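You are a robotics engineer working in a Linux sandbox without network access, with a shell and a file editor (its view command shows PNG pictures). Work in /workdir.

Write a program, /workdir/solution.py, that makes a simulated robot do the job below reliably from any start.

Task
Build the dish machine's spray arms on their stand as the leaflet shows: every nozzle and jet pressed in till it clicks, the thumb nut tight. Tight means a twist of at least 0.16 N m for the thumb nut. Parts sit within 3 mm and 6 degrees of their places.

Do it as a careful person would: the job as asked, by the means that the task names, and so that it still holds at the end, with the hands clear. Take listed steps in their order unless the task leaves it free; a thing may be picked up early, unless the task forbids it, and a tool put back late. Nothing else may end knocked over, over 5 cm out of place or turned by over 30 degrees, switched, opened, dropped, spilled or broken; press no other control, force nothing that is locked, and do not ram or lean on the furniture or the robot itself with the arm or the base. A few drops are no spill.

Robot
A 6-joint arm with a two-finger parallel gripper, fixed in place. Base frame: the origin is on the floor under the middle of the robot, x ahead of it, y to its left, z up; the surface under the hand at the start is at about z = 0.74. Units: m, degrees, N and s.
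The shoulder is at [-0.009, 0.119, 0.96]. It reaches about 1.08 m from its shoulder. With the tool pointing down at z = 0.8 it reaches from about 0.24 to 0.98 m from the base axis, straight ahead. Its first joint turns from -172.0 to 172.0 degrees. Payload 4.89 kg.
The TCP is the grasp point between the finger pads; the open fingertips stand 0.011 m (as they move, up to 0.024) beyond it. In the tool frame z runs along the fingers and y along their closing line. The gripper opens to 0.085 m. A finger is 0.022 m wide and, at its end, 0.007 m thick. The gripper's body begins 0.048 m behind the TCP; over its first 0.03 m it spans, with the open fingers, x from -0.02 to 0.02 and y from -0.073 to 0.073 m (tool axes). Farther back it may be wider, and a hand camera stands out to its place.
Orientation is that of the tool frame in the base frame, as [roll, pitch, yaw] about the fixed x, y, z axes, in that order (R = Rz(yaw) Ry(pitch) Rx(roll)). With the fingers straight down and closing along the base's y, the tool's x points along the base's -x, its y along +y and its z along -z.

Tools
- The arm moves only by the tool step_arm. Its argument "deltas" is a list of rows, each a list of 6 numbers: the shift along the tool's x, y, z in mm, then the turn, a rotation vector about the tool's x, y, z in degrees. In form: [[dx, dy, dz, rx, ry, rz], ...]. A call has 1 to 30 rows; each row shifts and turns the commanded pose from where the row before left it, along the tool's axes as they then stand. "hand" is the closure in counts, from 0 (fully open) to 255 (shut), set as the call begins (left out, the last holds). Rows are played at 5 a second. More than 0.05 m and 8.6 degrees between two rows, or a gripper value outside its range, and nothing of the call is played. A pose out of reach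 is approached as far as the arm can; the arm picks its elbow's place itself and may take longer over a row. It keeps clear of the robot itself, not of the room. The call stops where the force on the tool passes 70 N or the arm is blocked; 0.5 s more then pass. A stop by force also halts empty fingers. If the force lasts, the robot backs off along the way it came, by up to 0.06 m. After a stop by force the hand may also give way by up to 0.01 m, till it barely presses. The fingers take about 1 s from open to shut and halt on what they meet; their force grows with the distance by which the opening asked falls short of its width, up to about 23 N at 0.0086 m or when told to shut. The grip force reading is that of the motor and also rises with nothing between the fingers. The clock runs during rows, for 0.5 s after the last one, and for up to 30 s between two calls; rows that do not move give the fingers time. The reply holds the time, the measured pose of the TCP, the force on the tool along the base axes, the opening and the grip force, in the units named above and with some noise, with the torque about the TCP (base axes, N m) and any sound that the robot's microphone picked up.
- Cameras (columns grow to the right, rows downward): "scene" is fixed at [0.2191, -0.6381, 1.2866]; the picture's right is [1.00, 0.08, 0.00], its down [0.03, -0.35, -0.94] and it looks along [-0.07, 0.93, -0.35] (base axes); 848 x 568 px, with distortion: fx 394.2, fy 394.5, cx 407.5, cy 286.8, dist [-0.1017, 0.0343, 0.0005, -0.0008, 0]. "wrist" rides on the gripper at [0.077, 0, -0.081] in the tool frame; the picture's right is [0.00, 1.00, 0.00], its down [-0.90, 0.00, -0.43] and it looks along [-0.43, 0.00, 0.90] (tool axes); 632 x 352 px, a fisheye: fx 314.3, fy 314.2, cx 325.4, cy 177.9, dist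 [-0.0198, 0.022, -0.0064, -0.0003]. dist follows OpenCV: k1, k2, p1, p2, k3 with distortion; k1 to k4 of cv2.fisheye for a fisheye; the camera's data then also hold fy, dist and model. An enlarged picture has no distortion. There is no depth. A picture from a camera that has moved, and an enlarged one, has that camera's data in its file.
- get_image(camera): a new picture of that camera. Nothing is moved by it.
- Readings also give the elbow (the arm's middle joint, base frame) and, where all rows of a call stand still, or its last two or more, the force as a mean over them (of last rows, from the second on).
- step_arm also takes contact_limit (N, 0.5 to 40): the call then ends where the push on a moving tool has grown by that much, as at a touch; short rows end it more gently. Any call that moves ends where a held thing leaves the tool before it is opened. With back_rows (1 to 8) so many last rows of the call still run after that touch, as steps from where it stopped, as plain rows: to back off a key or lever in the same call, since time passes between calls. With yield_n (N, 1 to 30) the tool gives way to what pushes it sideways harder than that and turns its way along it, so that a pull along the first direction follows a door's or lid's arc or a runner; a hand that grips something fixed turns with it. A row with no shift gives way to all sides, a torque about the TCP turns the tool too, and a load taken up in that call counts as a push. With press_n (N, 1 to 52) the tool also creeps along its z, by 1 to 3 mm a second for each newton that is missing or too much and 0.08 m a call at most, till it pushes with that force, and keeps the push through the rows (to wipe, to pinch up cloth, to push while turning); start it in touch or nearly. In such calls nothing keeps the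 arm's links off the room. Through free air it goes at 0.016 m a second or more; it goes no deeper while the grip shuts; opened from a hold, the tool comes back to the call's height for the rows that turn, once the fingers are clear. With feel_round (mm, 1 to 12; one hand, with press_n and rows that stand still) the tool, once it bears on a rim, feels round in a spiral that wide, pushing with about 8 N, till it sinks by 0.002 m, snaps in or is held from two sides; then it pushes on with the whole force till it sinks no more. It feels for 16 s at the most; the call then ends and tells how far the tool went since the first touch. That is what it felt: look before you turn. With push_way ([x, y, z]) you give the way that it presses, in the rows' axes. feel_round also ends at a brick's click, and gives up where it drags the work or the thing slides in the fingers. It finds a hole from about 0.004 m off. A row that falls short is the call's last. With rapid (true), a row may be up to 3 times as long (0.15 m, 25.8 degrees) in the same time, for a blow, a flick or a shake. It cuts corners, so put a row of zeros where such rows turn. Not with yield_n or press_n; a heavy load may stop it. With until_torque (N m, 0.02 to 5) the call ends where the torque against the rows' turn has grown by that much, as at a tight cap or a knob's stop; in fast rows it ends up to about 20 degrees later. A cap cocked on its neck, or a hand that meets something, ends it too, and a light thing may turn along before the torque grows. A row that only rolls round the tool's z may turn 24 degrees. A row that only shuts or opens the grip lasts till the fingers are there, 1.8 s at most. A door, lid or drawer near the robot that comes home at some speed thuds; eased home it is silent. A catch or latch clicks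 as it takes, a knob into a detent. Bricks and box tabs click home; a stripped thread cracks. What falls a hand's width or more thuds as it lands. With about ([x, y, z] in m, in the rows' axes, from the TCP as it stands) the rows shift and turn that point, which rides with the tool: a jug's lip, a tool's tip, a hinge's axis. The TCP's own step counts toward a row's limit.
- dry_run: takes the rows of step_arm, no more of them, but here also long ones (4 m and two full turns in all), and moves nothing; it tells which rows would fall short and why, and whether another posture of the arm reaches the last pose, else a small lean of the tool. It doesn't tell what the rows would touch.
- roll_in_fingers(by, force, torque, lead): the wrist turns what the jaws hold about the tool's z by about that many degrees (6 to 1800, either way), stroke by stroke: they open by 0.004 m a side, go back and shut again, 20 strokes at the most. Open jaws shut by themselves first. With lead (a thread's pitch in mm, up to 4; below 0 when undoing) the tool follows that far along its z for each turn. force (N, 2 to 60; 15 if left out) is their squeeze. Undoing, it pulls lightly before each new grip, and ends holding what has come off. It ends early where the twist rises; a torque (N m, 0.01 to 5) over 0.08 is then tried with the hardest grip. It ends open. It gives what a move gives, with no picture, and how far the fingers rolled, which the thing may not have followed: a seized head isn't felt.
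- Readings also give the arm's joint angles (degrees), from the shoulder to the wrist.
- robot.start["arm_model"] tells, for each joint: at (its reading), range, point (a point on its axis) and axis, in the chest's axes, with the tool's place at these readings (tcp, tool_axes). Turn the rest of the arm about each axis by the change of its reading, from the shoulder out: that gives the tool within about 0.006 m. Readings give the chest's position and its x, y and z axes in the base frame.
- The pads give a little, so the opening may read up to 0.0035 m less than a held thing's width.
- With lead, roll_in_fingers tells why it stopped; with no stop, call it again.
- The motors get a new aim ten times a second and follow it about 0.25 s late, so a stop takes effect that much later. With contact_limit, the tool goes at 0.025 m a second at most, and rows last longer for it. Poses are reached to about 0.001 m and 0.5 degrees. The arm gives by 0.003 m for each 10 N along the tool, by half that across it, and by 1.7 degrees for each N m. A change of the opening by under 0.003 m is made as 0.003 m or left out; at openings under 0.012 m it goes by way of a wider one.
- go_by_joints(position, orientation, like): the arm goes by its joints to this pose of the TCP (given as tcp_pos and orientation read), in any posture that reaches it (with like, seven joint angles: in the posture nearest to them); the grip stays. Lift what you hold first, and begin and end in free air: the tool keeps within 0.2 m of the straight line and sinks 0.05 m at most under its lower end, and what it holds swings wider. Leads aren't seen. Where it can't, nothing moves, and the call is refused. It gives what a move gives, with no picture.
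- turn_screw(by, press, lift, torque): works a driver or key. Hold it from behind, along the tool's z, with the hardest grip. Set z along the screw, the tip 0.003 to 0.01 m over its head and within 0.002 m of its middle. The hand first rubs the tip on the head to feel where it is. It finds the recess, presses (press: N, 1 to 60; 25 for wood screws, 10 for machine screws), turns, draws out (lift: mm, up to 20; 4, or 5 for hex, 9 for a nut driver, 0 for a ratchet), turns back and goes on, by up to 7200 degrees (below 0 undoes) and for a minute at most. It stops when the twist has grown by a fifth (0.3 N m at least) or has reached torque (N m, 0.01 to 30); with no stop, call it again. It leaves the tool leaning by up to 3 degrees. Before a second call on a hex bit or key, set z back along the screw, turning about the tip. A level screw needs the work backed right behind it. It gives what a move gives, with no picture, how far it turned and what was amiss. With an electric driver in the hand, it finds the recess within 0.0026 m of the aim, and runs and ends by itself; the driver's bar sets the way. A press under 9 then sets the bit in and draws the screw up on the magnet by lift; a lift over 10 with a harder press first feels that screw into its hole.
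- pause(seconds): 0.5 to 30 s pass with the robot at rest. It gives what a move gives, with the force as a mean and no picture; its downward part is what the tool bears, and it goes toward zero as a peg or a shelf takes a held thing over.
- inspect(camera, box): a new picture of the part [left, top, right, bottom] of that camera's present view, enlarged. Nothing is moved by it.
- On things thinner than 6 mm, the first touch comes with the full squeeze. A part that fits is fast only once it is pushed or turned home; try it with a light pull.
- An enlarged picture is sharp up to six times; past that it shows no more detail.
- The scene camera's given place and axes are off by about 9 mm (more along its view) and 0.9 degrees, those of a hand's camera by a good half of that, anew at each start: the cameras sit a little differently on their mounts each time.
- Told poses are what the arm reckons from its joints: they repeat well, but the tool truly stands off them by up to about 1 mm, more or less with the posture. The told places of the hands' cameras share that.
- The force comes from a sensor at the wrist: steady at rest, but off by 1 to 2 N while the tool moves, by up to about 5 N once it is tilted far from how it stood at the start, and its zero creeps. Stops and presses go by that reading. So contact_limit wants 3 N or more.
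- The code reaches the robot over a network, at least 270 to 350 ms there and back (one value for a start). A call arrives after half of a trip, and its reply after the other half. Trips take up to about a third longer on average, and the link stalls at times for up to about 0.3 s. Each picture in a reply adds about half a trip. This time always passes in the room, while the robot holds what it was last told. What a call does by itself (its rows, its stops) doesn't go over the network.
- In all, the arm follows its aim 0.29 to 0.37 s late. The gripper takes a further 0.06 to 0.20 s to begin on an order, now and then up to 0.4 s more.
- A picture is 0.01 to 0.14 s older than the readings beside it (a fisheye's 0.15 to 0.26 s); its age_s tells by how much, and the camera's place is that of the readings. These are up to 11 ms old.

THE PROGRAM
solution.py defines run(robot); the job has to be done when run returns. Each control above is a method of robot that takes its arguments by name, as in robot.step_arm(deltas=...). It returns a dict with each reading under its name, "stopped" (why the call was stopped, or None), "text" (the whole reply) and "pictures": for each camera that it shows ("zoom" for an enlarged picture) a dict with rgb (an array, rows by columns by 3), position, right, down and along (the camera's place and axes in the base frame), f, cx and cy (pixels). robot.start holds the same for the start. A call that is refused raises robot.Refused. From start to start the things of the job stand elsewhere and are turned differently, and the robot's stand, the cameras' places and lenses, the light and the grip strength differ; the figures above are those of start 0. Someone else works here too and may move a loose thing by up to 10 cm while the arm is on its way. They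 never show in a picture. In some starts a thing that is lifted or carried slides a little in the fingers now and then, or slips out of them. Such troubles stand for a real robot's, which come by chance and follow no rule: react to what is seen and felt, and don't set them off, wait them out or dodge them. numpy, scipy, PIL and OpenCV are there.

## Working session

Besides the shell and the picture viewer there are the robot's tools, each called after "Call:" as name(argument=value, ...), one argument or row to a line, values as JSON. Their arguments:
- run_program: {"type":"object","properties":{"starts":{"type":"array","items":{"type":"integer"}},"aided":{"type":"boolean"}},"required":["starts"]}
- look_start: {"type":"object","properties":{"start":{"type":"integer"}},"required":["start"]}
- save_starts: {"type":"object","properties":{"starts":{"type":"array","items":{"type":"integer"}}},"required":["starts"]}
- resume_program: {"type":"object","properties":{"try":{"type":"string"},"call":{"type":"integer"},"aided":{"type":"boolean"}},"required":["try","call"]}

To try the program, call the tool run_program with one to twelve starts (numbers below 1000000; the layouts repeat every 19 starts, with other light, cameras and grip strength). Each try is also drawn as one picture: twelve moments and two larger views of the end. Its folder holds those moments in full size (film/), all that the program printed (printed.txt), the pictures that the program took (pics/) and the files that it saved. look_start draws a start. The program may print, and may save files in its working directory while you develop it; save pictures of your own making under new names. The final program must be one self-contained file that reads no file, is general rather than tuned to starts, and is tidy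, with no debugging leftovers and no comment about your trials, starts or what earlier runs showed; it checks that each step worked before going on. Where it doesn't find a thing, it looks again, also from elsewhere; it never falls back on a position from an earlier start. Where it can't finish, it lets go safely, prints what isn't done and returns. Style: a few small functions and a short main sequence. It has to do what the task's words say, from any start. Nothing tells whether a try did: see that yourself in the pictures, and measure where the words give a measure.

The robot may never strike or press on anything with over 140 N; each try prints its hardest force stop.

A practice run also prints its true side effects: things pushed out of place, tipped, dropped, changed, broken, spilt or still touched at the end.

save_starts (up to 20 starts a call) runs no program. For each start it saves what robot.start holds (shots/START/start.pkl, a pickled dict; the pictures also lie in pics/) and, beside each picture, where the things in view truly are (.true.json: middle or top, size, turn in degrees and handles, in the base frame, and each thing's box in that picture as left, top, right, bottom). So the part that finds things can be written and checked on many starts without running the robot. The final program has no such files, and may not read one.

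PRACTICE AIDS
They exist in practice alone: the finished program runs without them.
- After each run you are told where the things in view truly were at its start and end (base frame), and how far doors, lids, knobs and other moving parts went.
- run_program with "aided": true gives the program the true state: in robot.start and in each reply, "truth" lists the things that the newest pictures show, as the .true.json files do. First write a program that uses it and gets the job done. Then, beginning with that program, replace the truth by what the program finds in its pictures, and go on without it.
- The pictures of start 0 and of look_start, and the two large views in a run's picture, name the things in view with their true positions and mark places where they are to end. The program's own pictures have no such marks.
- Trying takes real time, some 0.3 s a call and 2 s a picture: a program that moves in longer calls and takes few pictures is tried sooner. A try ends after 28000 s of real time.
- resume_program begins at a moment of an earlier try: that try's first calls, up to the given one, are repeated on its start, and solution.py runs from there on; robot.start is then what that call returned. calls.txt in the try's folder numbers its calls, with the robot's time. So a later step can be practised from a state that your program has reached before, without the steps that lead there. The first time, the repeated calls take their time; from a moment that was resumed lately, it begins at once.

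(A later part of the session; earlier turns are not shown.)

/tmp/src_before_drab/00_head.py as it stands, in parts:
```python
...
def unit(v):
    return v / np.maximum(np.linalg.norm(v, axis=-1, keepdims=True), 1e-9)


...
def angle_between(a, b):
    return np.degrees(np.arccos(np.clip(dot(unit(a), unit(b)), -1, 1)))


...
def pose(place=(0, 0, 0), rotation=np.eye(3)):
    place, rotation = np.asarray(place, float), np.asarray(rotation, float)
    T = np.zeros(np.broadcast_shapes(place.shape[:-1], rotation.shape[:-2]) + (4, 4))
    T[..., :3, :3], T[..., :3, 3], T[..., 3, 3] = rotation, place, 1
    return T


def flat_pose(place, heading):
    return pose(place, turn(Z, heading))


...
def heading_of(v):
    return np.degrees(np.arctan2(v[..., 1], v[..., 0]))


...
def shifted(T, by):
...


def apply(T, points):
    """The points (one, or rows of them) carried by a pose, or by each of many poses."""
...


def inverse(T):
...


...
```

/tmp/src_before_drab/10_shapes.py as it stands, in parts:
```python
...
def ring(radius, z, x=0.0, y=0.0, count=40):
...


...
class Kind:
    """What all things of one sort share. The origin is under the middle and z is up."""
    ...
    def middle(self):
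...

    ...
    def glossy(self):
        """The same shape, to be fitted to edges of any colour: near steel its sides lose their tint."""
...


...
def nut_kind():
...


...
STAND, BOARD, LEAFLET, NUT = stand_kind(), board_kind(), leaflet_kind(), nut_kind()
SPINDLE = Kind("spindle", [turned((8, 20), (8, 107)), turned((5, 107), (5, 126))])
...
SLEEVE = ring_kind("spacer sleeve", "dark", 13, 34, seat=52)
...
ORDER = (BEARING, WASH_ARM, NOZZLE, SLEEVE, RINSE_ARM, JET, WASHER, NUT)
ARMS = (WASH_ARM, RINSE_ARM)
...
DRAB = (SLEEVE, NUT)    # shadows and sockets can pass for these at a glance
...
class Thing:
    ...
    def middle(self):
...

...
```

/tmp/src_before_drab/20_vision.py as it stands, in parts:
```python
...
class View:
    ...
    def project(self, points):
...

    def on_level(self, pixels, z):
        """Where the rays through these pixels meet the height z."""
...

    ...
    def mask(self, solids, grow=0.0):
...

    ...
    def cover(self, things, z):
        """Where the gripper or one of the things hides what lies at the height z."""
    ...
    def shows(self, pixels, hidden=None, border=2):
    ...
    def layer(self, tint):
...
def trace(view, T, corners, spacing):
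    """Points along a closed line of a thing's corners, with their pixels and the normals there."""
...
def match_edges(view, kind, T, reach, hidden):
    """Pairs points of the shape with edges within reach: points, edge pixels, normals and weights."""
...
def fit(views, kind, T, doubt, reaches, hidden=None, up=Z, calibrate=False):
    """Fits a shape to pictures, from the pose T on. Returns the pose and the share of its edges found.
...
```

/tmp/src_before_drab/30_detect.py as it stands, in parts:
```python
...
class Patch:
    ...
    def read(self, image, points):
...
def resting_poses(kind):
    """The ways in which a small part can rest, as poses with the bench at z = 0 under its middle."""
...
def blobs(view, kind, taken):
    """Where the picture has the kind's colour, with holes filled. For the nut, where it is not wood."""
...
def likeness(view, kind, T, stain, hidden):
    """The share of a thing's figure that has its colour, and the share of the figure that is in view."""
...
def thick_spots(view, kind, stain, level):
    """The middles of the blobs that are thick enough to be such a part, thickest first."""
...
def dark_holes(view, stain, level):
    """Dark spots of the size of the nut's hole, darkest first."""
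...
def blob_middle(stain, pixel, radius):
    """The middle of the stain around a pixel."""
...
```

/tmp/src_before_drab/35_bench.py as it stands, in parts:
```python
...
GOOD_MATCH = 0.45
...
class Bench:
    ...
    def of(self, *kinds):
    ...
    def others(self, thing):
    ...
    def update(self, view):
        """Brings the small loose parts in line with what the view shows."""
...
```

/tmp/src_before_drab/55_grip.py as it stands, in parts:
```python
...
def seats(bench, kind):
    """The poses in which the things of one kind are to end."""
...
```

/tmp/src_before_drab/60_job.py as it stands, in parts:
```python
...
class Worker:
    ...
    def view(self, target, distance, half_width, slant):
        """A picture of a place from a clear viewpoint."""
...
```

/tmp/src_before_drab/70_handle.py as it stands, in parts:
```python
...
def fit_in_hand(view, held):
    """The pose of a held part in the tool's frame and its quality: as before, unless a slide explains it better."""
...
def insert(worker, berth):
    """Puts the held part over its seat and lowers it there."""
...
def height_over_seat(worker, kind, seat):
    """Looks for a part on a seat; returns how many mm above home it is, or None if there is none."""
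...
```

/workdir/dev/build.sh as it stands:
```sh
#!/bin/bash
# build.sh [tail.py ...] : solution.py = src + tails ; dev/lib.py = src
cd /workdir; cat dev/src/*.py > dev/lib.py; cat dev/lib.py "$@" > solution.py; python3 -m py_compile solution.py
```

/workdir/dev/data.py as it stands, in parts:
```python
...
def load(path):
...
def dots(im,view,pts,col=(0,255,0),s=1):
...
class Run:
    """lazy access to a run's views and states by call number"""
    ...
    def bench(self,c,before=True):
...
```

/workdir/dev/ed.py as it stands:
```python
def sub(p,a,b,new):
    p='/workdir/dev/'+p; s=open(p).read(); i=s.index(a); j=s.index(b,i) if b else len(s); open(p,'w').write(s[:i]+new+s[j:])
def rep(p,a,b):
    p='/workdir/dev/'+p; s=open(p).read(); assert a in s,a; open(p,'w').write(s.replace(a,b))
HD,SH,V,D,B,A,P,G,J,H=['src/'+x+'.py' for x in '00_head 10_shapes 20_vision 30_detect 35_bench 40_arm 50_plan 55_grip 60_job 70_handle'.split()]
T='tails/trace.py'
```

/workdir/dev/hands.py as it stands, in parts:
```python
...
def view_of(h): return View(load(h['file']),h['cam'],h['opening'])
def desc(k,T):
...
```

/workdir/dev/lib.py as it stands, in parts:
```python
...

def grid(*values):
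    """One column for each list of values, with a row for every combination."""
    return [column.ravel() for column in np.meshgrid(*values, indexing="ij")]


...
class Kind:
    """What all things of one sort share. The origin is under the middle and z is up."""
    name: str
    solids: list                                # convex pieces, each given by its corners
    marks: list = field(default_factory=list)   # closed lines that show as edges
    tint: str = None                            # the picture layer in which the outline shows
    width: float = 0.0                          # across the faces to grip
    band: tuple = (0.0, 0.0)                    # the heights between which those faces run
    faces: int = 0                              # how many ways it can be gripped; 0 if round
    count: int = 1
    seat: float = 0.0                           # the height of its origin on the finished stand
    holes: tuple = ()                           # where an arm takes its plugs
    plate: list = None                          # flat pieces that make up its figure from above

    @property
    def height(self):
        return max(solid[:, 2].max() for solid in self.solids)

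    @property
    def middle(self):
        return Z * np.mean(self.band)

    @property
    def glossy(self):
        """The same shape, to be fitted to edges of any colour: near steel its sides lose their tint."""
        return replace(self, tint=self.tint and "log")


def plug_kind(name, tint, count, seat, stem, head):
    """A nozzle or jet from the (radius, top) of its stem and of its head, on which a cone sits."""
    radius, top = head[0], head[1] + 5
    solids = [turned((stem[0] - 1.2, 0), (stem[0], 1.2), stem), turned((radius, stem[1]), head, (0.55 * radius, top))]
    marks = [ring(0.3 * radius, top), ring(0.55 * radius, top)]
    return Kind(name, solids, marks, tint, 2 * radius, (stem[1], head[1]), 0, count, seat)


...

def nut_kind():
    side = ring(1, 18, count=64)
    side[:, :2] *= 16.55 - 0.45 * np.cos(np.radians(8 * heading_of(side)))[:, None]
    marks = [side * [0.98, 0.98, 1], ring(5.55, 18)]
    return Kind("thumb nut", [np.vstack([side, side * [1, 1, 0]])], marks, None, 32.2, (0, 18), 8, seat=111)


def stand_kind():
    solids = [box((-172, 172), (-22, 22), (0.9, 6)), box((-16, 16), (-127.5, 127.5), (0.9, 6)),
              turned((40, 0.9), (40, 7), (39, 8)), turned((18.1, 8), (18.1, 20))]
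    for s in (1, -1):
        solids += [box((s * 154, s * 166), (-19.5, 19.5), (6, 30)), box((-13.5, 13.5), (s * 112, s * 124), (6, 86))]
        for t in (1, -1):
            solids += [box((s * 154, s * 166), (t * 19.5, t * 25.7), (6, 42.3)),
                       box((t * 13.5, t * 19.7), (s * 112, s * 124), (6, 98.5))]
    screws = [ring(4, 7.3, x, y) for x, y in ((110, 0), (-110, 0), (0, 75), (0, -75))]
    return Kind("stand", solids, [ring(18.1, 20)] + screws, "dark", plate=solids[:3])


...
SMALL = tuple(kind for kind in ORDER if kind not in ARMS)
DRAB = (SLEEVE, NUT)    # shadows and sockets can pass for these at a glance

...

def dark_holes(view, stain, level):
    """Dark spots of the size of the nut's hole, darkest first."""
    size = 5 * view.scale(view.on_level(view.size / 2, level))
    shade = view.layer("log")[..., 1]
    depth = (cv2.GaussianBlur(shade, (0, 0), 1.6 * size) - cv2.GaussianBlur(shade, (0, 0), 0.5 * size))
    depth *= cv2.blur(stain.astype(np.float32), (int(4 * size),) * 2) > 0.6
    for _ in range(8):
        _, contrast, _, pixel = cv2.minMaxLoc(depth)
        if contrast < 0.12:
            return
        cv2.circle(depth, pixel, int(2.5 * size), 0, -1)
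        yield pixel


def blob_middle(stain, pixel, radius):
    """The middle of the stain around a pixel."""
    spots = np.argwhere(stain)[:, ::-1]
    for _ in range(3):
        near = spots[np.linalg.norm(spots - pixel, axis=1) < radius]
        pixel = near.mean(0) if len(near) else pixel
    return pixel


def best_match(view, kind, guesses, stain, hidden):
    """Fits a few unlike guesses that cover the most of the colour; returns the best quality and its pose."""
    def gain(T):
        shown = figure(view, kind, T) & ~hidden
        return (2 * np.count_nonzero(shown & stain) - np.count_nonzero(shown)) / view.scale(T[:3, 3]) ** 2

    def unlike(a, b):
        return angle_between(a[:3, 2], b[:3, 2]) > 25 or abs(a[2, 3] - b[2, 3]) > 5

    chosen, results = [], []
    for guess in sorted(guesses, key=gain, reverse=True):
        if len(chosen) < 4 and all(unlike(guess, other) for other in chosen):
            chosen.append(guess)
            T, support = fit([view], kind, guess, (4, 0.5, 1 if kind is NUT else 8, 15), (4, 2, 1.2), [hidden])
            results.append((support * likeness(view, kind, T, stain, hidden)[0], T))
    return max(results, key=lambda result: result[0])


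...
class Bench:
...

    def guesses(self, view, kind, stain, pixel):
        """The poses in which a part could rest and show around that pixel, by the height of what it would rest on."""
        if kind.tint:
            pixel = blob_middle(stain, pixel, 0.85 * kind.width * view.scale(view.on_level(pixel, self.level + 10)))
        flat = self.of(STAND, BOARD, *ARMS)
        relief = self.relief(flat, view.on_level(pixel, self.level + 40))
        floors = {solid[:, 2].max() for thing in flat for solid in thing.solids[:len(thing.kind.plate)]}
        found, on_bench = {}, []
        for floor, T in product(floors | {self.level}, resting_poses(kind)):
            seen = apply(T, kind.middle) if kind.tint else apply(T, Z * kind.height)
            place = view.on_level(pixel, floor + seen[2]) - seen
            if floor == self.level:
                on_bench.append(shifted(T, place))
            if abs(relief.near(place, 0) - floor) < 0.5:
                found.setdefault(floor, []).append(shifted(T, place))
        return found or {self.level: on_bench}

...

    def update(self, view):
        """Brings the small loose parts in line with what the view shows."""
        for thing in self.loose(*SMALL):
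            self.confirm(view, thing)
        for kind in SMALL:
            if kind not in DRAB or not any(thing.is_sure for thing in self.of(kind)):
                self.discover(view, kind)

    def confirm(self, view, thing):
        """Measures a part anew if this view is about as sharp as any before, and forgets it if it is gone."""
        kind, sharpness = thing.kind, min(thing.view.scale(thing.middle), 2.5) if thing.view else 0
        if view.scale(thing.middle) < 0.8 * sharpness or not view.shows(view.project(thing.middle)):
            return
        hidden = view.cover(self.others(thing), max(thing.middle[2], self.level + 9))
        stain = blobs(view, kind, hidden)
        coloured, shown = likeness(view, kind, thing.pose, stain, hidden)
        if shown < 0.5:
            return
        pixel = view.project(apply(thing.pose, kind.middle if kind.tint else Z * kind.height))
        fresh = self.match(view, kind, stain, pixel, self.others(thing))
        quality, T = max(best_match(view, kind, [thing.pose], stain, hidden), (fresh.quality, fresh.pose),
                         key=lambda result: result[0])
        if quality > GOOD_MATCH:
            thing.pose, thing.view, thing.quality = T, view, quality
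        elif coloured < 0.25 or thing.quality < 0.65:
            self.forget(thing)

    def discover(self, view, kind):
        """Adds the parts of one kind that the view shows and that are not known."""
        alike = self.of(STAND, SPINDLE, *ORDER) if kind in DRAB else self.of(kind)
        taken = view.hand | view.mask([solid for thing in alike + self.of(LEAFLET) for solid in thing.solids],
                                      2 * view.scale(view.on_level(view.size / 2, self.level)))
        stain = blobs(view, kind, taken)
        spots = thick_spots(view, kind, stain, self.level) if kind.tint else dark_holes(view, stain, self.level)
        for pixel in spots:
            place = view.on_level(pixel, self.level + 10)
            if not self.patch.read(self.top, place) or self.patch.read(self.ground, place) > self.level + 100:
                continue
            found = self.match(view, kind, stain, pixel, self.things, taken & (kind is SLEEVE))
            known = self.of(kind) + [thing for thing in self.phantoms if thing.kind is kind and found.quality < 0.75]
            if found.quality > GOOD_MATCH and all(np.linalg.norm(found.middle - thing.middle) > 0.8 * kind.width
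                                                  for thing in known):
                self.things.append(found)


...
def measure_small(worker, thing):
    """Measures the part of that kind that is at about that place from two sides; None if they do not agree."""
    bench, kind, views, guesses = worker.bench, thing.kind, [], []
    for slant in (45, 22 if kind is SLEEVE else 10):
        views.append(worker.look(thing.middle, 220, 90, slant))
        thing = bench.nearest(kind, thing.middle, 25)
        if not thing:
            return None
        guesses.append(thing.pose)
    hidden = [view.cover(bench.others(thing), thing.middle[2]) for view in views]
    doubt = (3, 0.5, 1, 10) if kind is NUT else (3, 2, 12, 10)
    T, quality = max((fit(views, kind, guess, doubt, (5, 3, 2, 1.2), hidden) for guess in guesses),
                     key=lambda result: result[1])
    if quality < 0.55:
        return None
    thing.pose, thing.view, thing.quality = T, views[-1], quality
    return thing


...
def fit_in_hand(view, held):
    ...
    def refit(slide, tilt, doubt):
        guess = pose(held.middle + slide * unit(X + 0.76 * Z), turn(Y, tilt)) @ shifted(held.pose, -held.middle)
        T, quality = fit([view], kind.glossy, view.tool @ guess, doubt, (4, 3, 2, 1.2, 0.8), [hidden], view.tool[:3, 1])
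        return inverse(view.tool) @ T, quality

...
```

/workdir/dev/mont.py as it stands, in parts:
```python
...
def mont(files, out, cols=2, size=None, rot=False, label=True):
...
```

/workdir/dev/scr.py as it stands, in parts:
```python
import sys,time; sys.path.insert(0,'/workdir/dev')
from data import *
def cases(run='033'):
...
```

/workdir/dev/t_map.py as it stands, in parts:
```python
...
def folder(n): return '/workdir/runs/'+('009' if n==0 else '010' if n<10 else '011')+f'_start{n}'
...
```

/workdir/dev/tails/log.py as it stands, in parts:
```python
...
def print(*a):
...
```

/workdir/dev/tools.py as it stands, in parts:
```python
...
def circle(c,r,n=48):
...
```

```bash
cd /workdir && cat > /tmp/e2.py <<'EOF'
import sys; sys.path.insert(0,'/workdir/dev')
from ed import *
rep(HD,'''def grid(*values):''','''def crossing(origins, targets):
    """The point that is nearest to the rays from each origin through its target."""
    rays = unit(np.subtract(targets, origins))
    across = np.eye(3) - rays[:, :, None] * rays[:, None]
    return np.linalg.lstsq(across.sum(0), np.einsum("nij,nj->i", across, origins), rcond=None)[0]


def grid(*values):''')
rep(SH,'DRAB = (SLEEVE, NUT)    # shadows and sockets can pass for these at a glance','DRAB = {SLEEVE: 8.4, NUT: 5.0}    # shadows can pass for these; they are known by holes of that radius')
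sub(D,'def dark_holes(','def blob_middle','''def dark_holes(view, kind, stain, level):
    """Dark spots in the stain that have the size of a drab part's hole, darkest first."""
    scale = view.scale(view.on_level(view.size / 2, level))
    size, shade = DRAB[kind] * scale, view.layer("log")[..., 1]
    depth = cv2.GaussianBlur(shade, (0, 0), 1.6 * size) - cv2.GaussianBlur(shade, (0, 0), 0.5 * size)
    depth *= stain & (cv2.blur(stain.astype(np.float32), (int(20 * scale),) * 2) > 0.6)
    for _ in range(10):
        _, contrast, _, pixel = cv2.minMaxLoc(depth)
        if contrast < 0.12:
            return
        cv2.circle(depth, pixel, int(2.5 * size), 0, -1)
        yield pixel


''')
rep(D,'''def best_match(view''','''def fit_small(views, kind, guess, doubt, reaches, hidden):
    """Fits a small part. The nut's top tells its tilt poorly, so that is changed only for a much better fit."""
    T, support = fit(views, kind, guess, doubt, reaches, hidden)
    if kind is not NUT:
        return T, support
    as_guessed = fit(views, kind, guess, (doubt[0], 0.5, 1, doubt[3]), reaches, hidden)
    return max(as_guessed, (T, support - 0.12), key=lambda result: result[1])


def best_match(view''')
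rep(D,'fit([view], kind, guess, (4, 0.5, 1 if kind is NUT else 8, 15), (4, 2, 1.2), [hidden])','fit_small([view], kind, guess, (4, 0.5, 8, 15), (4, 2, 1.2), [hidden])')
sub(B,'    def guesses(self','    def update(self','''    def guesses(self, view, kind, pixel, by_hole):
        """The poses in which a part could rest with its middle or its hole at a pixel, by the height it rests on."""
        flat = self.of(STAND, BOARD, *ARMS)
        relief = self.relief(flat, view.on_level(pixel, self.level + 40))
        floors = {solid[:, 2].max() for thing in flat for solid in thing.solids[:3 if thing.kind is STAND else None]}
        found, on_bench = {}, []
        for floor, T in product(floors | {self.level}, resting_poses(kind)[:1 if by_hole else None]):
            seen = apply(T, Z * kind.height if by_hole else kind.middle)
            place = view.on_level(pixel, floor + seen[2]) - seen
            if floor == self.level:
                on_bench.append(shifted(T, place))
            if abs(relief.near(place, 0) - floor) < 0.5:
                found.setdefault(floor, []).append(shifted(T, place))
        return found or {self.level: on_bench}

    def match(self, view, kind, stain, pixel, others, by_hole, taken=False):
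        """The part that best explains a hole or the stain at a pixel; its quality is 0 if too little of it shows."""
        if not by_hole:
            pixel = blob_middle(stain, pixel, 0.85 * kind.width * view.scale(view.on_level(pixel, self.level + 10)))
        found = []
        for floor, guesses in self.guesses(view, kind, pixel, by_hole).items():
            hidden = view.cover(others, max(floor + 9, self.level + 18)) | taken
            quality, T = best_match(view, kind, guesses, stain, hidden)
            shown = likeness(view, kind, T, stain, hidden)[1]
            found.append(Thing(kind, T, view=view, quality=quality * (shown > 0.45)))
        return max(found, key=lambda thing: thing.quality)

''')
rep(B,'''        pixel = view.project(apply(thing.pose, kind.middle if kind.tint else Z * kind.height))
        fresh = self.match(view, kind, stain, pixel, self.others(thing))
''','''        pixel = view.project(apply(thing.pose, Z * kind.height if kind is NUT else kind.middle))
        fresh = self.match(view, kind, stain, pixel, self.others(thing), by_hole=kind is NUT)
''')
sub(B,'    def discover(self',None,'''    def explained(self, view, *kinds):
        """Where the view shows the gripper, the leaflet or known things of these kinds."""
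        solids = [solid for thing in self.of(LEAFLET, *kinds) for solid in thing.solids]
        return view.hand | view.mask(solids, 2 * view.scale(view.on_level(view.size / 2, self.level)))

    def sightings(self, view, kind):
        """What could be parts of that kind, going by blobs of its colour and, if it is drab, by dark holes."""
        def on_bench(pixel):
            place = view.on_level(pixel, self.level + 10)
            return self.patch.read(self.top, place) and self.patch.read(self.ground, place) < self.level + 100

        if kind.tint:
            taken = self.explained(view, STAND, SPINDLE, *ORDER) if kind in DRAB else self.explained(view, kind)
            stain = blobs(view, kind, taken)
            for pixel in filter(on_bench, thick_spots(view, kind, stain, self.level)):
                yield self.match(view, kind, stain, pixel, self.things, by_hole=False, taken=taken & (kind in DRAB))
        if kind in DRAB:
            stain = blobs(view, kind, self.explained(view, SPINDLE, *ORDER))
            sockets = view.mask([apply(board.pose, mark) for board in self.of(BOARD) for mark in BOARD.marks], 2)
            for pixel in filter(on_bench, dark_holes(view, kind, stain & ~sockets, self.level)):
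                yield self.match(view, kind, stain, pixel, self.things, by_hole=True)

    def discover(self, view, kind):
        """Adds the parts of one kind that the view shows and that are not known."""
        for found in self.sightings(view, kind):
            known = self.of(kind) + [thing for thing in self.phantoms if thing.kind is kind and found.quality < 0.75]
            if found.quality > GOOD_MATCH and all(np.linalg.norm(found.middle - thing.middle) > 0.8 * kind.width
                                                  for thing in known):
                self.things.append(found)


''')
sub(J,'''    hidden = [view.cover(bench.others(thing), thing.middle[2]) for view in views]
    doubt = (3, 0.5''','    if quality < 0.55','''    middles = apply(np.array(guesses), kind.middle)
    guesses.append(shifted(thing.pose, crossing([view.pose[:3, 3] for view in views], middles) - thing.middle))
    hidden = [view.cover(bench.others(thing), thing.middle[2]) for view in views]
    T, quality = max((fit_small(views, kind, guess, (3, 2, 12, 10), (5, 3, 2, 1.2), hidden) for guess in guesses),
                     key=lambda result: result[1])
''')
EOF
python3 /tmp/e2.py && dev/build.sh && cat > dev/t_scr.py <<'EOF'
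import sys,time; sys.path.insert(0,'/workdir/dev')
from scr import *
def one(case):
    r,k,p,far,near=case; out=[]; false=0; t0=time.process_time()
    for c in far+near:
        v=r.view(c)
        if not v.shows(v.project(p+20*Z),v.hand,20): continue
        b=r.bench(near[0]); true=b.of(k)[-1]; b.things=[t for t in b.things if t.kind is not k]
        b.discover(v,k); f=b.of(k)
        good=[t for t in f if np.linalg.norm((t.middle-true.middle)[:2])<28]
        false+=len(f)-len(good)
        out.append(('|' if c==near[0] else '')+('%.0f/%.0f/%.0f'%(good[0].quality*100,good[0].middle[2]-b.level,angle_between(good[0].axis,Z)) if good else '-'))
    return f'{r.folder[-3:]} {k.name} {" ".join(out)} false {false} cpu {time.process_time()-t0:.0f}'
C=list(cases(*sys.argv[1:]))
def idx(i): return one(C[i])
from multiprocessing import Pool
with Pool(2) as p:
    for s in p.imap(idx,range(len(C))): print(s,flush=True)
EOF
python3 dev/t_scr.py
```

```text
rt0 thumb nut 71/15/1 71/15/1 70/9/2 68/15/0 70/15/1 67/15/1 68/9/1 74/9/2 67/9/1 69/15/1 |67/15/0 61/15/1 75/15/1 71/15/1 99/16/1 69/15/1 71/15/1 69/15/1 false 0 cpu 8
rt0 spacer sleeve 80/21/95 63/25/6 83/21/100 85/21/88 71/21/94 56/21/97 |73/25/1 80/25/0 78/25/0 50/25/3 52/25/5 - 59/25/7 80/25/1 false 0 cpu 6
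rt1 thumb nut 72/15/1 73/15/1 72/15/1 70/15/0 68/15/2 70/15/2 68/15/2 69/15/1 70/15/0 |73/15/0 69/15/1 91/15/1 73/15/1 99/16/1 70/15/1 76/16/1 79/15/1 false 0 cpu 7
rt1 spacer sleeve 81/21/101 83/21/97 74/21/94 |62/25/1 76/25/1 62/25/1 69/25/0 56/25/6 88/25/0 60/21/81 56/25/1 false 1 cpu 4
t10 thumb nut 78/15/1 67/15/2 85/15/2 74/15/1 75/15/2 78/15/1 83/15/1 87/15/1 87/15/1 90/15/1 |79/15/0 79/15/2 77/15/3 75/15/1 96/15/5 73/15/1 96/15/5 73/15/3 false 0 cpu 8
t12 thumb nut 69/15/0 82/15/1 60/15/1 68/15/0 - 57/15/0 86/15/1 66/15/1 62/15/1 |61/15/0 73/15/1 69/15/1 56/15/0 64/15/1 57/15/0 64/15/1 55/15/1 false 0 cpu 7
t12 spacer sleeve 89/17/15 85/17/13 - 81/17/12 87/17/15 88/17/14 - - 55/17/12 |47/13/78 - 57/17/7 72/17/14 - 72/17/2 66/17/18 62/17/12 false 0 cpu 7
rt4 thumb nut 75/15/1 80/15/1 85/15/1 73/15/0 - 68/15/0 79/15/1 81/15/0 |74/15/0 80/15/1 78/15/1 74/15/1 99/16/1 77/16/1 100/16/1 95/16/1 false 0 cpu 7
rt4 spacer sleeve 80/23/4 80/23/3 55/23/10 79/23/3 86/23/1 76/23/3 76/23/4 55/23/20 82/23/2 |87/23/3 79/23/1 78/23/1 80/23/2 63/23/5 88/23/3 45/13/94 74/23/3 false 0 cpu 5
rt5 thumb nut 68/17/1 |65/17/0 77/17/1 56/17/0 51/17/0 62/17/1 50/17/0 63/17/1 60/17/0 false 1 cpu 6
rt5 spacer sleeve 79/13/94 |91/13/92 95/13/92 89/13/88 49/13/104 66/13/93 97/13/92 98/13/87 96/13/90 false 1 cpu 2
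rt6 thumb nut 85/15/1 86/15/1 78/15/1 81/15/1 - 79/15/1 82/15/1 77/15/0 77/15/0 |86/15/1 84/15/1 77/15/2 79/15/1 87/16/1 69/15/0 87/16/1 83/15/1 false 0 cpu 5
rt6 spacer sleeve 79/25/2 66/25/5 93/21/97 91/21/95 73/25/1 88/25/2 |69/25/0 81/25/2 84/25/2 75/25/1 63/25/5 91/25/5 55/25/6 75/25/1 false 1 cpu 5
rt7 thumb nut 68/15/1 - 53/15/7 59/15/1 48/15/10 53/15/1 70/15/1 52/15/1 52/15/1 |68/15/1 57/15/2 74/15/2 46/15/1 - 54/15/0 47/15/1 60/15/2 false 0 cpu 5
rt7 spacer sleeve 80/23/4 84/23/1 70/23/2 85/23/1 89/23/1 79/23/1 62/23/3 82/23/1 53/23/22 |77/23/1 73/23/1 76/23/2 81/24/0 84/23/2 83/24/3 66/23/1 60/23/1 false 0 cpu 4
```

```bash
cd /workdir && python3 - <<'EOF'
import sys; sys.path.insert(0,'/workdir/dev')
from ed import *
rep(B,"for found in self.sightings(view, kind):","for found in sorted(self.sightings(view, kind), key=lambda thing: -thing.quality):")
EOF
dev/build.sh; cat > /tmp/n3.py <<'EOF'
import sys,time; sys.path.insert(0,'/workdir/dev')
from scr import *
ims=[]
for r,k,p,far,near in cases():
    if k is NUT and r.folder[-2:] in ('t0','12','t7','t5'):
        for c in near[3:8]:
            v=r.view(c); b=r.bench(near[0]); b.things=[t for t in b.things if t.kind is not k]
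            b.discover(v,k); f=[t for t in b.of(k) if np.linalg.norm((t.middle-p)[:2])<20]
            im=v.rgb[...,::-1].copy(); txt='-'
            if f:
                T=f[0].pose; hid=v.cover(b.others(f[0]),b.level+18)
                pts,edges,nrm,wt=match_edges(v,k,T,1.2,hid)
                for m in k.marks: dots(im,v,apply(T,m),(255,0,255))
                for (u,w),q in zip(edges,wt): cv2.circle(im,(int(u*16),int(w*16)),10,(0,int(255*q),int(255*(1-q))),-1,cv2.LINE_AA,4)
                txt='q%.2f like%.2f'%(f[0].quality,likeness(v,k,T,blobs(v,k,v.hand),hid)[0])
            h=int(26*v.scale(p)); im=cv2.resize(cv2.getRectSubPix(im,(2*h,2*h),tuple(map(float,v.project(p+18*Z)))),(340,340),interpolation=cv2.INTER_CUBIC)
            cv2.putText(im,txt,(5,20),0,0.7,(0,255,255),2); ims.append(im)
mont(ims,'v/nut_q.png',5,340)
EOF
python3 /tmp/n3.py
```

```text
(no output)
```

View /workdir/v/nut_q.png

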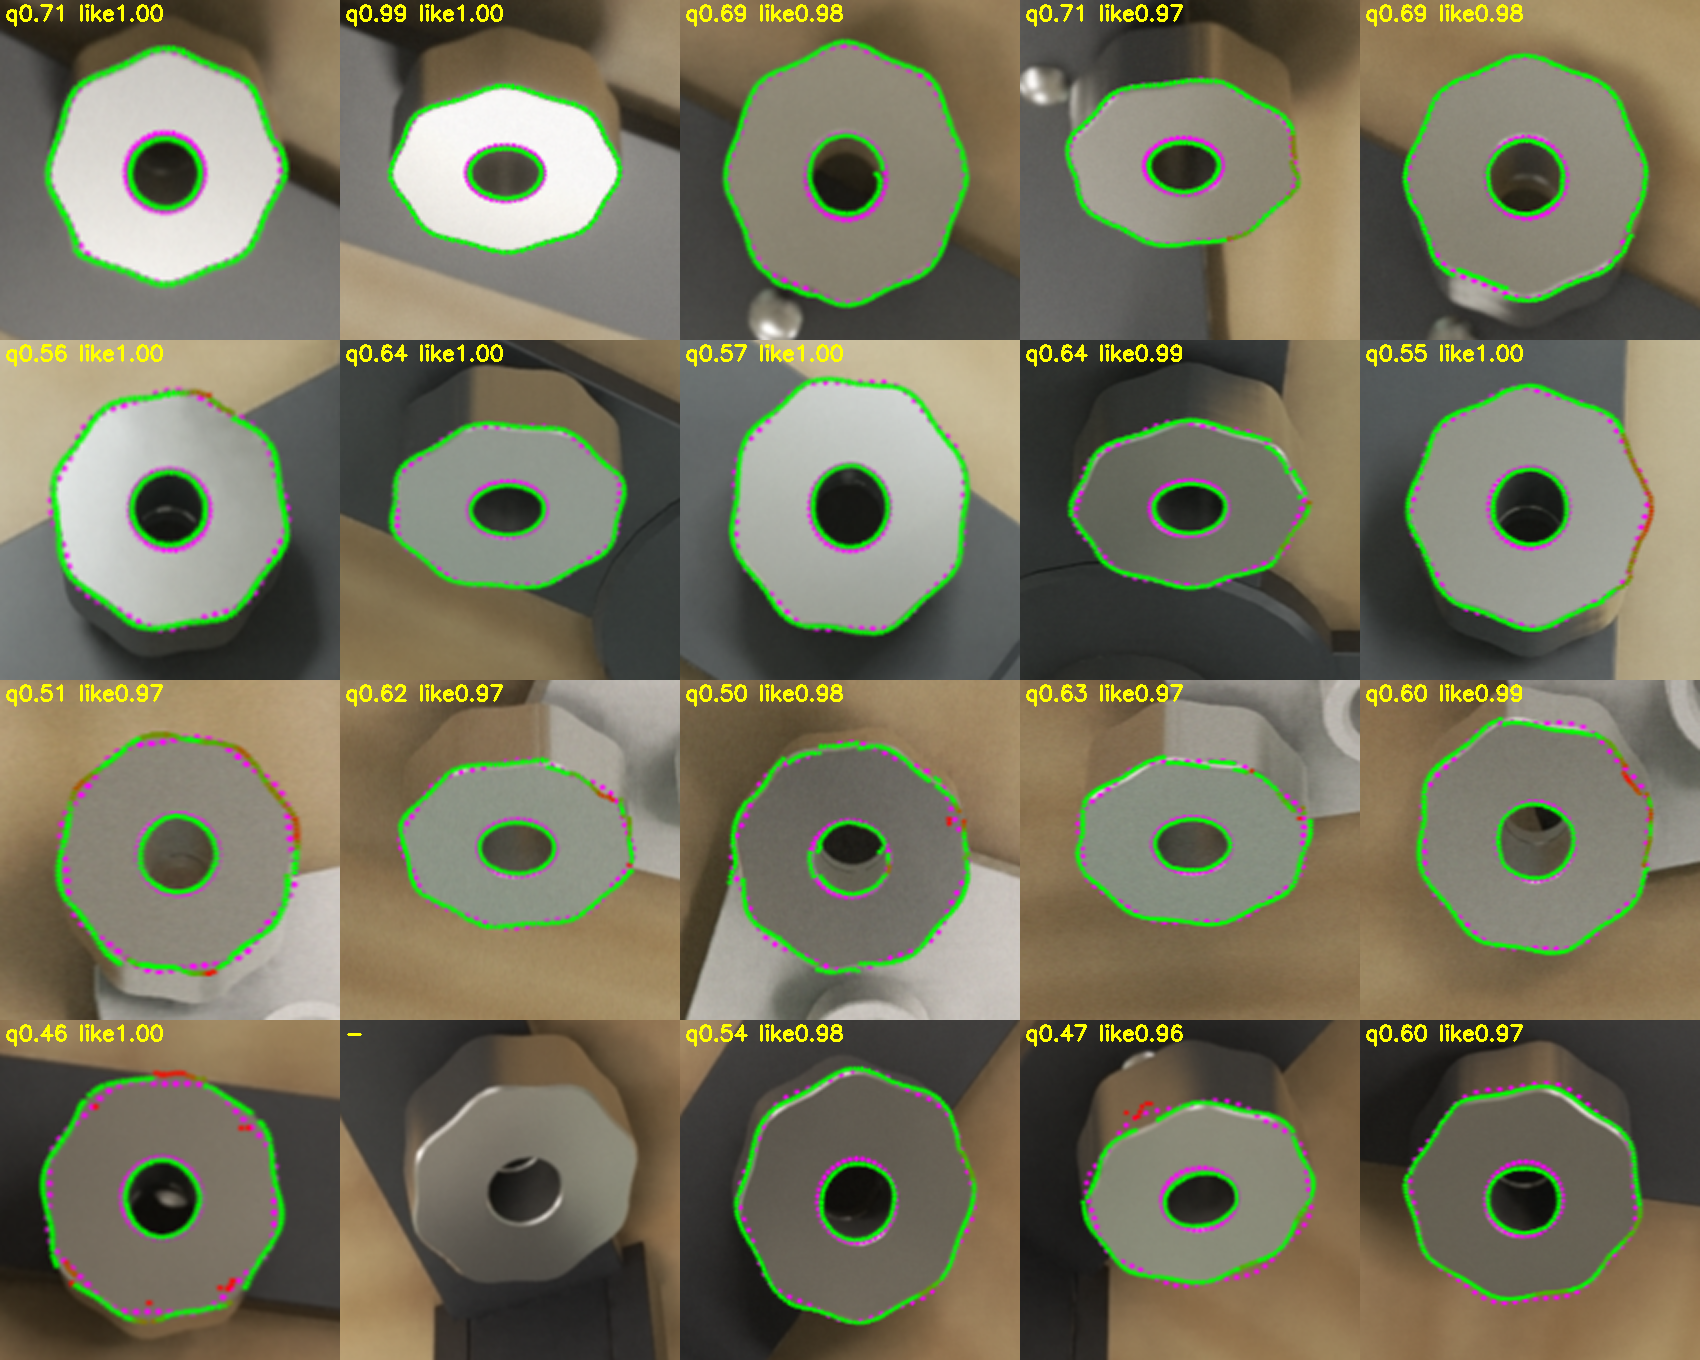

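```bash
cd /workdir && cat > /tmp/n4.py <<'EOF'
import sys,time; sys.path.insert(0,'/workdir/dev')
from scr import *
np.set_printoptions(precision=2,suppress=True,linewidth=200)
for r,k,p,far,near in cases():
    if k is not NUT: continue
    b=r.bench(near[0]); true=b.of(k)[-1]
    vs=[r.view(c) for c in near[3:8]]
    res=[]
    for h in (0,11,22,33):
        res.append(fit(vs,k,flat_pose([*true.middle[:2],p[2]],h),(3,2,5,15),(5,3,2,1.2,1)))
    T,q=max(res,key=lambda x:x[1])
    prof=[];hole=[]
    for v in vs:
        pts,edges,nrm,wt=match_edges(v,k,T,1.2,None)
        local=apply(inverse(T),v.on_level(edges,apply(T,pts)[:,2:]))
        rad=np.linalg.norm(local[:,:2],axis=1); th=heading_of(local)
        o=(rad>10)&(wt>0.9); prof.append(np.c_[th[o]%45,rad[o]]); hole.append(np.median(rad[rad<10]))
    prof=np.vstack(prof)
    print(r.folder[-3:],'q',np.array([x[1] for x in res]),'head',np.array([heading_of(x[0][:3,0]) for x in res]).round(),'tilt %.1f z %.1f'%(angle_between(T[:3,2],Z),T[2,3]-p[2]),'hole',np.array(hole))
    print('    ',np.array([np.median(prof[(prof[:,0]//3.75)==i,1]) for i in range(12)]))
EOF
python3 /tmp/n4.py
```

```text
rt0 q [0.68 0.68 0.68 0.68] head [ 5.  5.  5. 50.] tilt 0.7 z -0.3 hole [5.04 5.23 5.08 4.93 5.2 ]
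     [16.   16.07 16.33 16.55 16.81 16.97 16.93 16.81 16.59 16.37 16.11 15.98]
rt1 q [0.71 0.71 0.54 0.71] head [-1. -0. 18. 45.] tilt 0.6 z -0.1 hole [5.11 5.18 5.06 5.01 5.11]
     [16.04 16.15 16.35 16.6  16.8  16.93 16.92 16.8  16.63 16.36 16.18 16.03]
t10 q [0.71 0.7  0.71 0.71] head [-9. -8. 36. 36.] tilt 5.3 z 0.8 hole [5.14 5.32 5.19 5.34 5.17]
     [16.02 16.17 16.36 16.58 16.84 16.95 16.99 16.82 16.58 16.32 16.11 15.97]
t12 q [0.75 0.75 0.75 0.74] head [-19.  26.  26.  26.] tilt 1.0 z 0.0 hole [5.19 5.11 5.23 5.07 5.22]
     [16.   16.13 16.34 16.58 16.79 16.92 16.96 16.8  16.58 16.33 16.11 15.99]
rt4 q [0.75 0.75 0.75 0.5 ] head [11. 11. 11. 25.] tilt 0.5 z 0.6 hole [5.2  5.17 5.18 5.26 5.3 ]
     [15.86 15.97 16.16 16.41 16.62 16.75 16.8  16.68 16.44 16.16 15.97 15.84]
rt5 q [0.7  0.75 0.76 0.76] head [-17.  24.  24.  24.] tilt 1.2 z 0.3 hole [5.35 5.19 5.22 5.34 5.31]
     [15.89 15.99 16.16 16.44 16.58 16.8  16.89 16.76 16.53 16.23 16.02 15.87]
rt6 q [0.71 0.71 0.71 0.7 ] head [ 5.  5.  5. 50.] tilt 1.0 z -0.1 hole [5.19 5.16 5.23 5.2  5.27]
     [15.98 16.09 16.34 16.57 16.77 16.91 16.92 16.78 16.57 16.3  16.1  15.96]
rt7 q [0.67 0.67 0.67 0.68] head [18. 19. 19. 19.] tilt 8.3 z 0.5 hole [5.06 5.09 5.19 4.95 5.17]
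     [16.05 16.16 16.38 16.58 16.77 16.91 16.92 16.83 16.62 16.36 16.17 16.03]
```

```bash
cd /workdir && cat dev/hands.py | head -40; cat dev/t_hand.py | head -40
```

```text
"""dataset of in-hand pictures: (run, call, kind, prior pose, result pose, index in carry)"""
from data import *
import re, os
def hands(pattern):
    out=[]
    for f in sorted(glob.glob(f'/workdir/runs/{pattern}/trace.txt')):
        name=f.split('/')[-2]; idx=0; r=None
        for l in open(f):
            if ' take ' in l: idx=0; rough='ROUGH' in l
            m=re.match(r'\[(\d+)\] measure_in_hand ->',l)
            if m:
                r=r or Run(name); c=int(m.group(1))
                if not rough and r.before(c)['held'] and r.state(c)['held']:
                    out.append(dict(run=name,call=c,idx=idx,kind=r.before(c)['held'][0],prior=r.before(c)['held'][1],result=r.state(c)['held'][1],file=r.files[c],opening=r.state(c)['opening'],cam=r.cam))
                idx+=1
    return out
def view_of(h): return View(load(h['file']),h['cam'],h['opening'])
def desc(k,T):
    m=apply(T,k.middle); a=T[:3,2]; return np.array([m[0],m[1],m[2],np.degrees(np.arctan2(a[0],-a[2])),np.degrees(a[1])])
if __name__=='__main__':
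    H=hands(sys.argv[1]); pickle.dump(H,open(sys.argv[2],'wb')); print(len(H))
from hands import *
H=pickle.load(open('/tmp/hands.pkl','rb'))
np.set_printoptions(precision=2); rng=np.random.default_rng(0)
for kind in ORDER:
    D=[];E=[];S=[]
    for i,h in enumerate(H[:-1]):
        if h['kind']==kind.name and h['idx']==0 and H[i+1]['idx']==1 and (kind not in PLUGS or (-20<desc(kind,h['prior'])[3]<75 and i%3==0)):
            T,q=fit_in_hand(view_of(h),Thing(kind,h['prior'])); v=view_of(H[i+1]); T2,q2=fit_in_hand(v,Thing(kind,T))
            D.append(np.r_[desc(kind,T)-desc(kind,h['prior']),q]); E.append(np.r_[desc(kind,T2)-desc(kind,T),q2])
            m=apply(T2,kind.middle); a=rng.uniform(0,6.28); d=rng.uniform(1,5); P=pose(m+d*np.array([np.cos(a),0,np.sin(a)]),turn(Y,rng.uniform(-6,6)))@shifted(T2,-m)
            T3,q3=fit_in_hand(v,Thing(kind,P)); S.append(np.r_[desc(kind,T3)-desc(kind,T2),q3])
    print(kind.name,len(D))
    for n,A in (('first ',D),('second',E),('slid  ',S)): print('  ',n,'med',np.median(A,0),'std',np.std(A,0)[[0,2,3]],'max',np.abs(A).max(0)[[0,2,3]],'qmin',np.min(A,0)[-1].round(2))
```

```bash
cd /workdir && python3 dev/hands.py '0[23][90]_start*' /tmp/hands30.pkl && cat > /tmp/n5.py <<'EOF'
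import sys; sys.path.insert(0,'/workdir/dev')
from hands import *
np.set_printoptions(precision=2,suppress=True,linewidth=200)
H=[h for h in pickle.load(open('/tmp/hands30.pkl','rb')) if h['kind']=='thumb nut']
V=[view_of(h) for h in H]
for v in V: v.rgb
def model(scale,hole):
    side=ring(1,18,count=64); side[:,:2]*=(16.5-0.5*np.cos(np.radians(8*heading_of(side))))[:,None]
    return replace(NUT,marks=[side*[scale,scale,1],ring(hole,18)])
for name,k in (('old',NUT),('1.0/5.25',model(1,5.25)),('.99/5.3',model(.99,5.3)),('.99/5.4',model(.99,5.4))):
    R=[]
    for h,v in zip(H,V):
        T,q=fit_in_hand(v,Thing(k,h['prior'])); R.append(np.r_[desc(NUT,T)-desc(NUT,h['prior']),q])
    R=np.array(R); print(name,len(R),'mean',R.mean(0),'sd',R.std(0),'qmin',R[:,-1].min().round(2))
EOF
python3 /tmp/n5.py; grep -h -A4 "measure_again -> thumb" runs/030_start*/trace.txt | grep work_in | cut -c1-90
```

```text
662
old 34 mean [-0.06  0.08 -0.2  -0.   -0.    0.91] sd [0.35 0.31 0.34 0.03 0.4  0.04] qmin 0.81
1.0/5.25 34 mean [-1.07  0.07  1.05 -0.27  0.06  0.88] sd [1.22 0.32 1.36 1.07 0.52 0.06] qmin 0.75
.99/5.3 34 mean [-0.52  0.09  0.4  -0.27  0.07  0.88] sd [0.87 0.31 0.88 0.58 0.45 0.05] qmin 0.76
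.99/5.4 34 mean [-0.28  0.09  0.1  -0.11  0.05  0.89] sd [0.62 0.31 0.55 0.29 0.42 0.05] qmin 0.8
[518] work_in -> True lean 1T off [0.4 0.1 9.8] enough 12.5 F [ 0.9 -0.6  1.2]
[553] work_in -> True lean 0U off [-0.4  0.6 10.3] enough 12.5 F [ 0.2 -1.   2. ]
[514] work_in -> True lean 0U off [-0.   0.4 11.3] enough 12.5 F [0.  0.2 0.4]
[551] work_in -> True lean 0T off [ 0.4  0.1 10.8] enough 12.5 F [1.7 1.5 0.1]
[590] work_in -> True lean 0U off [ 0.1  0.1 10.2] enough 12.5 F [ 0.  -0.2  1.2]
[474] work_in -> True lean 1T off [0.3 0.4 9.6] enough 12.5 F [ 1.   0.7 -0.2]
[644] work_in -> True lean 0T off [-0.   0.5 10.3] enough 12.5 F [0.7 0.4 0.8]
[519] work_in -> True lean 0U off [-0.5  0.4 11.3] enough 12.5 F [ 0.7 -0.3  1. ]
[503] work_in -> True lean 0U off [ 0.2 -0.4 11. ] enough 12.5 F [0.6 0.5 1.6]
[562] work_in -> True lean 0T off [ 0.5  0.4 10.6] enough 12.5 F [0.2 0.3 0. ]
[612] work_in -> True lean 0T off [ 0.2  0.1 11.3] enough 12.5 F [0.2 0.1 1.4]
[514] work_in -> True lean 0U off [ 0.5  0.4 10.6] enough 12.5 F [ 0.1 -1.6 -0.3]
```

```bash
cd /workdir && cat > /tmp/e3.py <<'EOF'
import sys; sys.path.insert(0,'/workdir/dev')
from ed import *
rep(SH,'''    plate: list = None                          # flat pieces that make up its figure from above
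''','''    plate: list = None                          # flat pieces that make up its figure from above
    chamfers: list = None                       # the lines that show in place of the marks from very near
''')
sub(SH,'    def glossy(self)','def plug_kind','''    def in_hand(self):
        """The shape as it shows between the fingers, where its sides mirror the steel and lose their tint."""
        return replace(self, tint=self.tint and "log", marks=self.chamfers or self.marks)


''')
sub(SH,'def nut_kind','def stand_kind','''def nut_kind():
    side = ring(1, 18, count=64)
    side[:, :2] *= 16.5 - 0.48 * np.cos(np.radians(8 * heading_of(side)))[:, None]
    return Kind("thumb nut", [np.vstack([side, side * [1, 1, 0]])], [side * [0.997, 0.997, 1], ring(5.25, 18)],
                None, 32.2, (0, 18), 8, seat=111, chamfers=[side * [0.983, 0.983, 1], ring(5.55, 18)])


''')
rep(H,'kind.glossy','kind.in_hand')
EOF
python3 /tmp/e3.py; dev/build.sh; python3 dev/t_scr.py; cat > /tmp/n6.py <<'EOF'
import sys; sys.path.insert(0,'/workdir/dev')
from data import *
for f in sorted(glob.glob('/workdir/runs/030_start*')):
    r=Run(f.split('/')[-1]); out=[]
    for c,h in re.findall(r'\[(\d+)\] height_over_seat -> thumb nut (\S+)',open(f+'/trace.txt').read()):
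        v=r.view(int(c)); b=r.bench(int(c))
        class W: bench=b; view=lambda *a,**k: v
        out.append(f'{h}->{height_over_seat(W,NUT,seats(b,NUT)[0]):.1f}')
    print(f[-2:],out)
EOF
python3 /tmp/n6.py
```

```text
rt0 thumb nut 71/15/1 72/15/1 85/15/2 76/15/0 79/15/1 68/15/1 72/9/1 86/15/1 76/15/0 79/15/0 |75/15/0 73/15/1 92/15/1 97/15/1 100/15/1 89/15/1 91/15/1 89/15/1 false 0 cpu 5
rt0 spacer sleeve 80/21/95 63/25/6 83/21/101 87/21/88 72/21/96 86/21/86 |73/25/1 80/25/0 78/25/0 57/25/1 72/25/0 - 77/25/1 80/25/1 false 0 cpu 5
rt1 thumb nut 85/15/1 89/15/1 81/15/1 82/15/0 72/15/2 82/15/1 85/15/2 78/15/1 84/15/0 |82/15/0 81/15/1 100/15/1 97/15/1 100/15/0 94/15/1 98/15/1 96/15/0 false 0 cpu 5
rt1 spacer sleeve 81/21/101 83/21/97 78/21/93 |62/25/1 76/25/0 62/25/1 69/25/0 72/25/0 88/25/0 75/25/1 56/25/1 false 1 cpu 4
t10 thumb nut 89/15/2 84/15/2 91/15/2 87/15/1 83/15/2 91/15/1 91/15/1 92/15/2 90/15/1 95/15/1 |90/15/0 93/15/3 97/15/3 96/15/3 99/15/4 98/16/1 97/15/4 98/15/3 false 0 cpu 6
t12 thumb nut 88/15/0 96/15/0 71/15/1 84/15/0 - 68/15/0 92/15/1 84/15/1 78/15/1 |78/15/0 88/15/1 90/15/1 66/15/0 93/15/1 76/15/0 75/15/1 81/15/0 false 0 cpu 5
t12 spacer sleeve 89/17/15 85/17/13 - 81/17/12 87/17/15 88/17/14 - - 55/17/12 |68/17/8 - 57/17/7 72/17/14 - 75/17/7 66/17/18 80/18/14 false 0 cpu 5
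rt4 thumb nut 98/15/1 98/15/1 96/15/1 96/15/0 - 91/15/0 97/15/1 90/15/0 |96/15/0 91/15/1 99/15/0 98/15/0 100/15/0 96/15/1 100/15/0 99/15/0 false 0 cpu 5
rt4 spacer sleeve 80/23/4 80/23/3 55/23/10 79/23/3 86/23/1 76/23/3 76/23/4 55/23/20 82/23/2 |87/23/3 79/23/1 78/23/1 80/23/2 63/23/5 88/23/3 77/23/1 74/23/3 false 0 cpu 5
rt5 thumb nut 73/17/1 |70/17/0 79/17/1 51/17/0 48/17/1 72/17/1 50/17/0 67/17/0 62/17/1 false 1 cpu 6
rt5 spacer sleeve 81/13/94 |91/13/92 95/13/92 89/13/88 49/13/104 79/13/89 97/13/92 98/13/87 96/13/90 false 1 cpu 2
rt6 thumb nut 99/15/0 97/15/1 98/15/1 94/15/0 - 93/15/1 99/15/1 88/15/0 91/15/0 |96/15/1 98/15/1 95/15/1 90/15/1 98/15/1 86/15/1 98/15/1 90/15/0 false 0 cpu 5
rt6 spacer sleeve 84/25/3 86/25/3 94/21/97 92/21/96 78/25/2 88/25/2 |69/25/0 81/25/2 84/25/2 75/25/1 73/25/1 91/25/5 76/25/2 75/25/1 false 1 cpu 5
rt7 thumb nut 72/15/1 59/15/0 63/15/1 69/15/1 55/15/9 69/15/6 79/15/1 73/15/1 56/15/1 |78/15/1 74/15/3 71/15/2 55/15/1 - 72/15/1 49/15/2 66/15/8 false 0 cpu 5
rt7 spacer sleeve 80/23/4 84/23/1 70/23/2 85/23/1 89/23/1 79/23/1 62/23/3 82/23/1 53/23/22 |77/23/1 73/23/1 76/23/2 81/24/0 84/23/2 83/24/3 66/23/1 60/23/1 false 0 cpu 4
52 ['10.0->8.9', '0.5->-0.4']
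57 ['9.7->8.8', '0.4->-0.4']
58 ['9.9->8.5', '1.0->0.0']
59 ['10.5->9.3', '1.0->0.1']
60 ['10.1->8.8', '1.1->0.7']
61 ['9.0->7.8', '0.4->-0.3']
62 ['9.8->8.7', '0.5->-0.3']
63 ['10.4->9.6', '1.3->0.5']
64 ['10.5->9.6', '1.5->1.0']
65 ['10.2->9.3', '0.8->0.6']
66 ['10.1->9.1', '1.4->0.5']
67 ['10.1->9.2', '1.3->0.7']
```

```bash
cd /workdir && cat > /tmp/n7.py <<'EOF'
import sys,time; sys.path.insert(0,'/workdir/dev')
from scr import *
np.set_printoptions(precision=2,suppress=True,linewidth=200)
for r,k,p,far,near in cases():
    if k is NUT and r.folder[-2:] in ('12','t7','t5'):
        b=r.bench(near[0]); true=b.of(k)[-1]; print(r.folder)
        for c in near:
            v=r.view(c); o=[]
            for h in (0,22.5):
                for doubt,reaches in (((4,0.5,1,15),(4,2,1.2)),((4,0.5,1,15),(4,2,1.2,1,1)),((4,0.5,8,15),(4,2,1.2,1,1))):
                    T,q=fit([v],k,flat_pose([*true.middle[:2]+1,p[2]],h),doubt,reaches); o.append('%.2f h%3.0f'%(q,heading_of(T[:3,0])%45))
            print('  ',' | '.join(o))
EOF
python3 /tmp/n7.py
```

```text
/workdir/runs/033_start12
   0.84 h 32 | 0.90 h 26 | 0.87 h 26 | 0.91 h 26 | 0.91 h 26 | 0.90 h 25
   0.90 h 34 | 0.95 h 28 | 0.96 h 28 | 0.94 h 26 | 0.94 h 26 | 0.95 h 26
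   0.94 h 30 | 1.00 h 26 | 1.00 h 26 | 1.00 h 26 | 1.00 h 26 | 1.00 h 26
   0.61 h 33 | 0.98 h 26 | 0.98 h 26 | 0.98 h 25 | 0.98 h 25 | 0.98 h 25
   0.80 h 30 | 1.00 h 26 | 1.00 h 26 | 1.00 h 26 | 1.00 h 26 | 1.00 h 26
   0.75 h 30 | 1.00 h 26 | 1.00 h 26 | 1.00 h 26 | 1.00 h 26 | 1.00 h 26
   0.68 h 35 | 0.97 h 26 | 0.97 h 26 | 0.96 h 26 | 0.97 h 25 | 0.98 h 26
   0.83 h 28 | 0.90 h 26 | 0.90 h 26 | 0.90 h 26 | 0.90 h 26 | 0.90 h 26
/workdir/runs/033_start5
   0.65 h 41 | 0.75 h 33 | 0.77 h 33 | 0.81 h 25 | 0.81 h 25 | 0.86 h 25
   0.80 h 33 | 0.90 h 26 | 0.90 h 26 | 0.90 h 25 | 0.90 h 25 | 0.91 h 25
   0.61 h 34 | 0.90 h 24 | 0.91 h 24 | 0.93 h 24 | 0.93 h 24 | 0.92 h 24
   0.59 h 31 | 0.94 h 25 | 0.94 h 24 | 0.94 h 24 | 0.94 h 24 | 0.94 h 24
   0.72 h 32 | 0.93 h 25 | 0.93 h 25 | 0.93 h 25 | 0.93 h 25 | 0.93 h 25
   0.53 h 40 | 0.76 h 32 | 0.76 h 32 | 0.77 h 25 | 0.78 h 25 | 0.84 h 25
   0.76 h 30 | 0.89 h 25 | 0.86 h 25 | 0.88 h 25 | 0.88 h 25 | 0.87 h 25
   0.49 h 39 | 0.79 h 28 | 0.67 h 30 | 0.84 h 25 | 0.83 h 25 | 0.84 h 25
/workdir/runs/033_start7
   0.77 h 13 | 0.80 h 17 | 0.87 h 18 | 0.80 h 18 | 0.81 h 17 | 0.87 h 18
   0.67 h  8 | 0.94 h 17 | 0.98 h 18 | 0.91 h 20 | 0.91 h 19 | 0.97 h 19
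   0.77 h 15 | 0.83 h 18 | 0.93 h 18 | 0.83 h 18 | 0.83 h 18 | 0.93 h 18
   0.59 h 11 | 0.78 h 18 | 0.92 h 18 | 0.81 h 19 | 0.81 h 19 | 0.93 h 19
   0.46 h 43 | 0.45 h 42 | 0.50 h 38 | 0.82 h 20 | 0.84 h 20 | 0.96 h 20
   0.80 h 17 | 0.93 h 19 | 0.99 h 19 | 0.94 h 19 | 0.93 h 19 | 0.99 h 19
   0.60 h 13 | 0.98 h 19 | 1.00 h 19 | 0.98 h 20 | 0.98 h 20 | 1.00 h 19
   0.69 h 15 | 0.79 h 18 | 0.99 h 19 | 0.77 h 18 | 0.85 h 18 | 0.99 h 19
```

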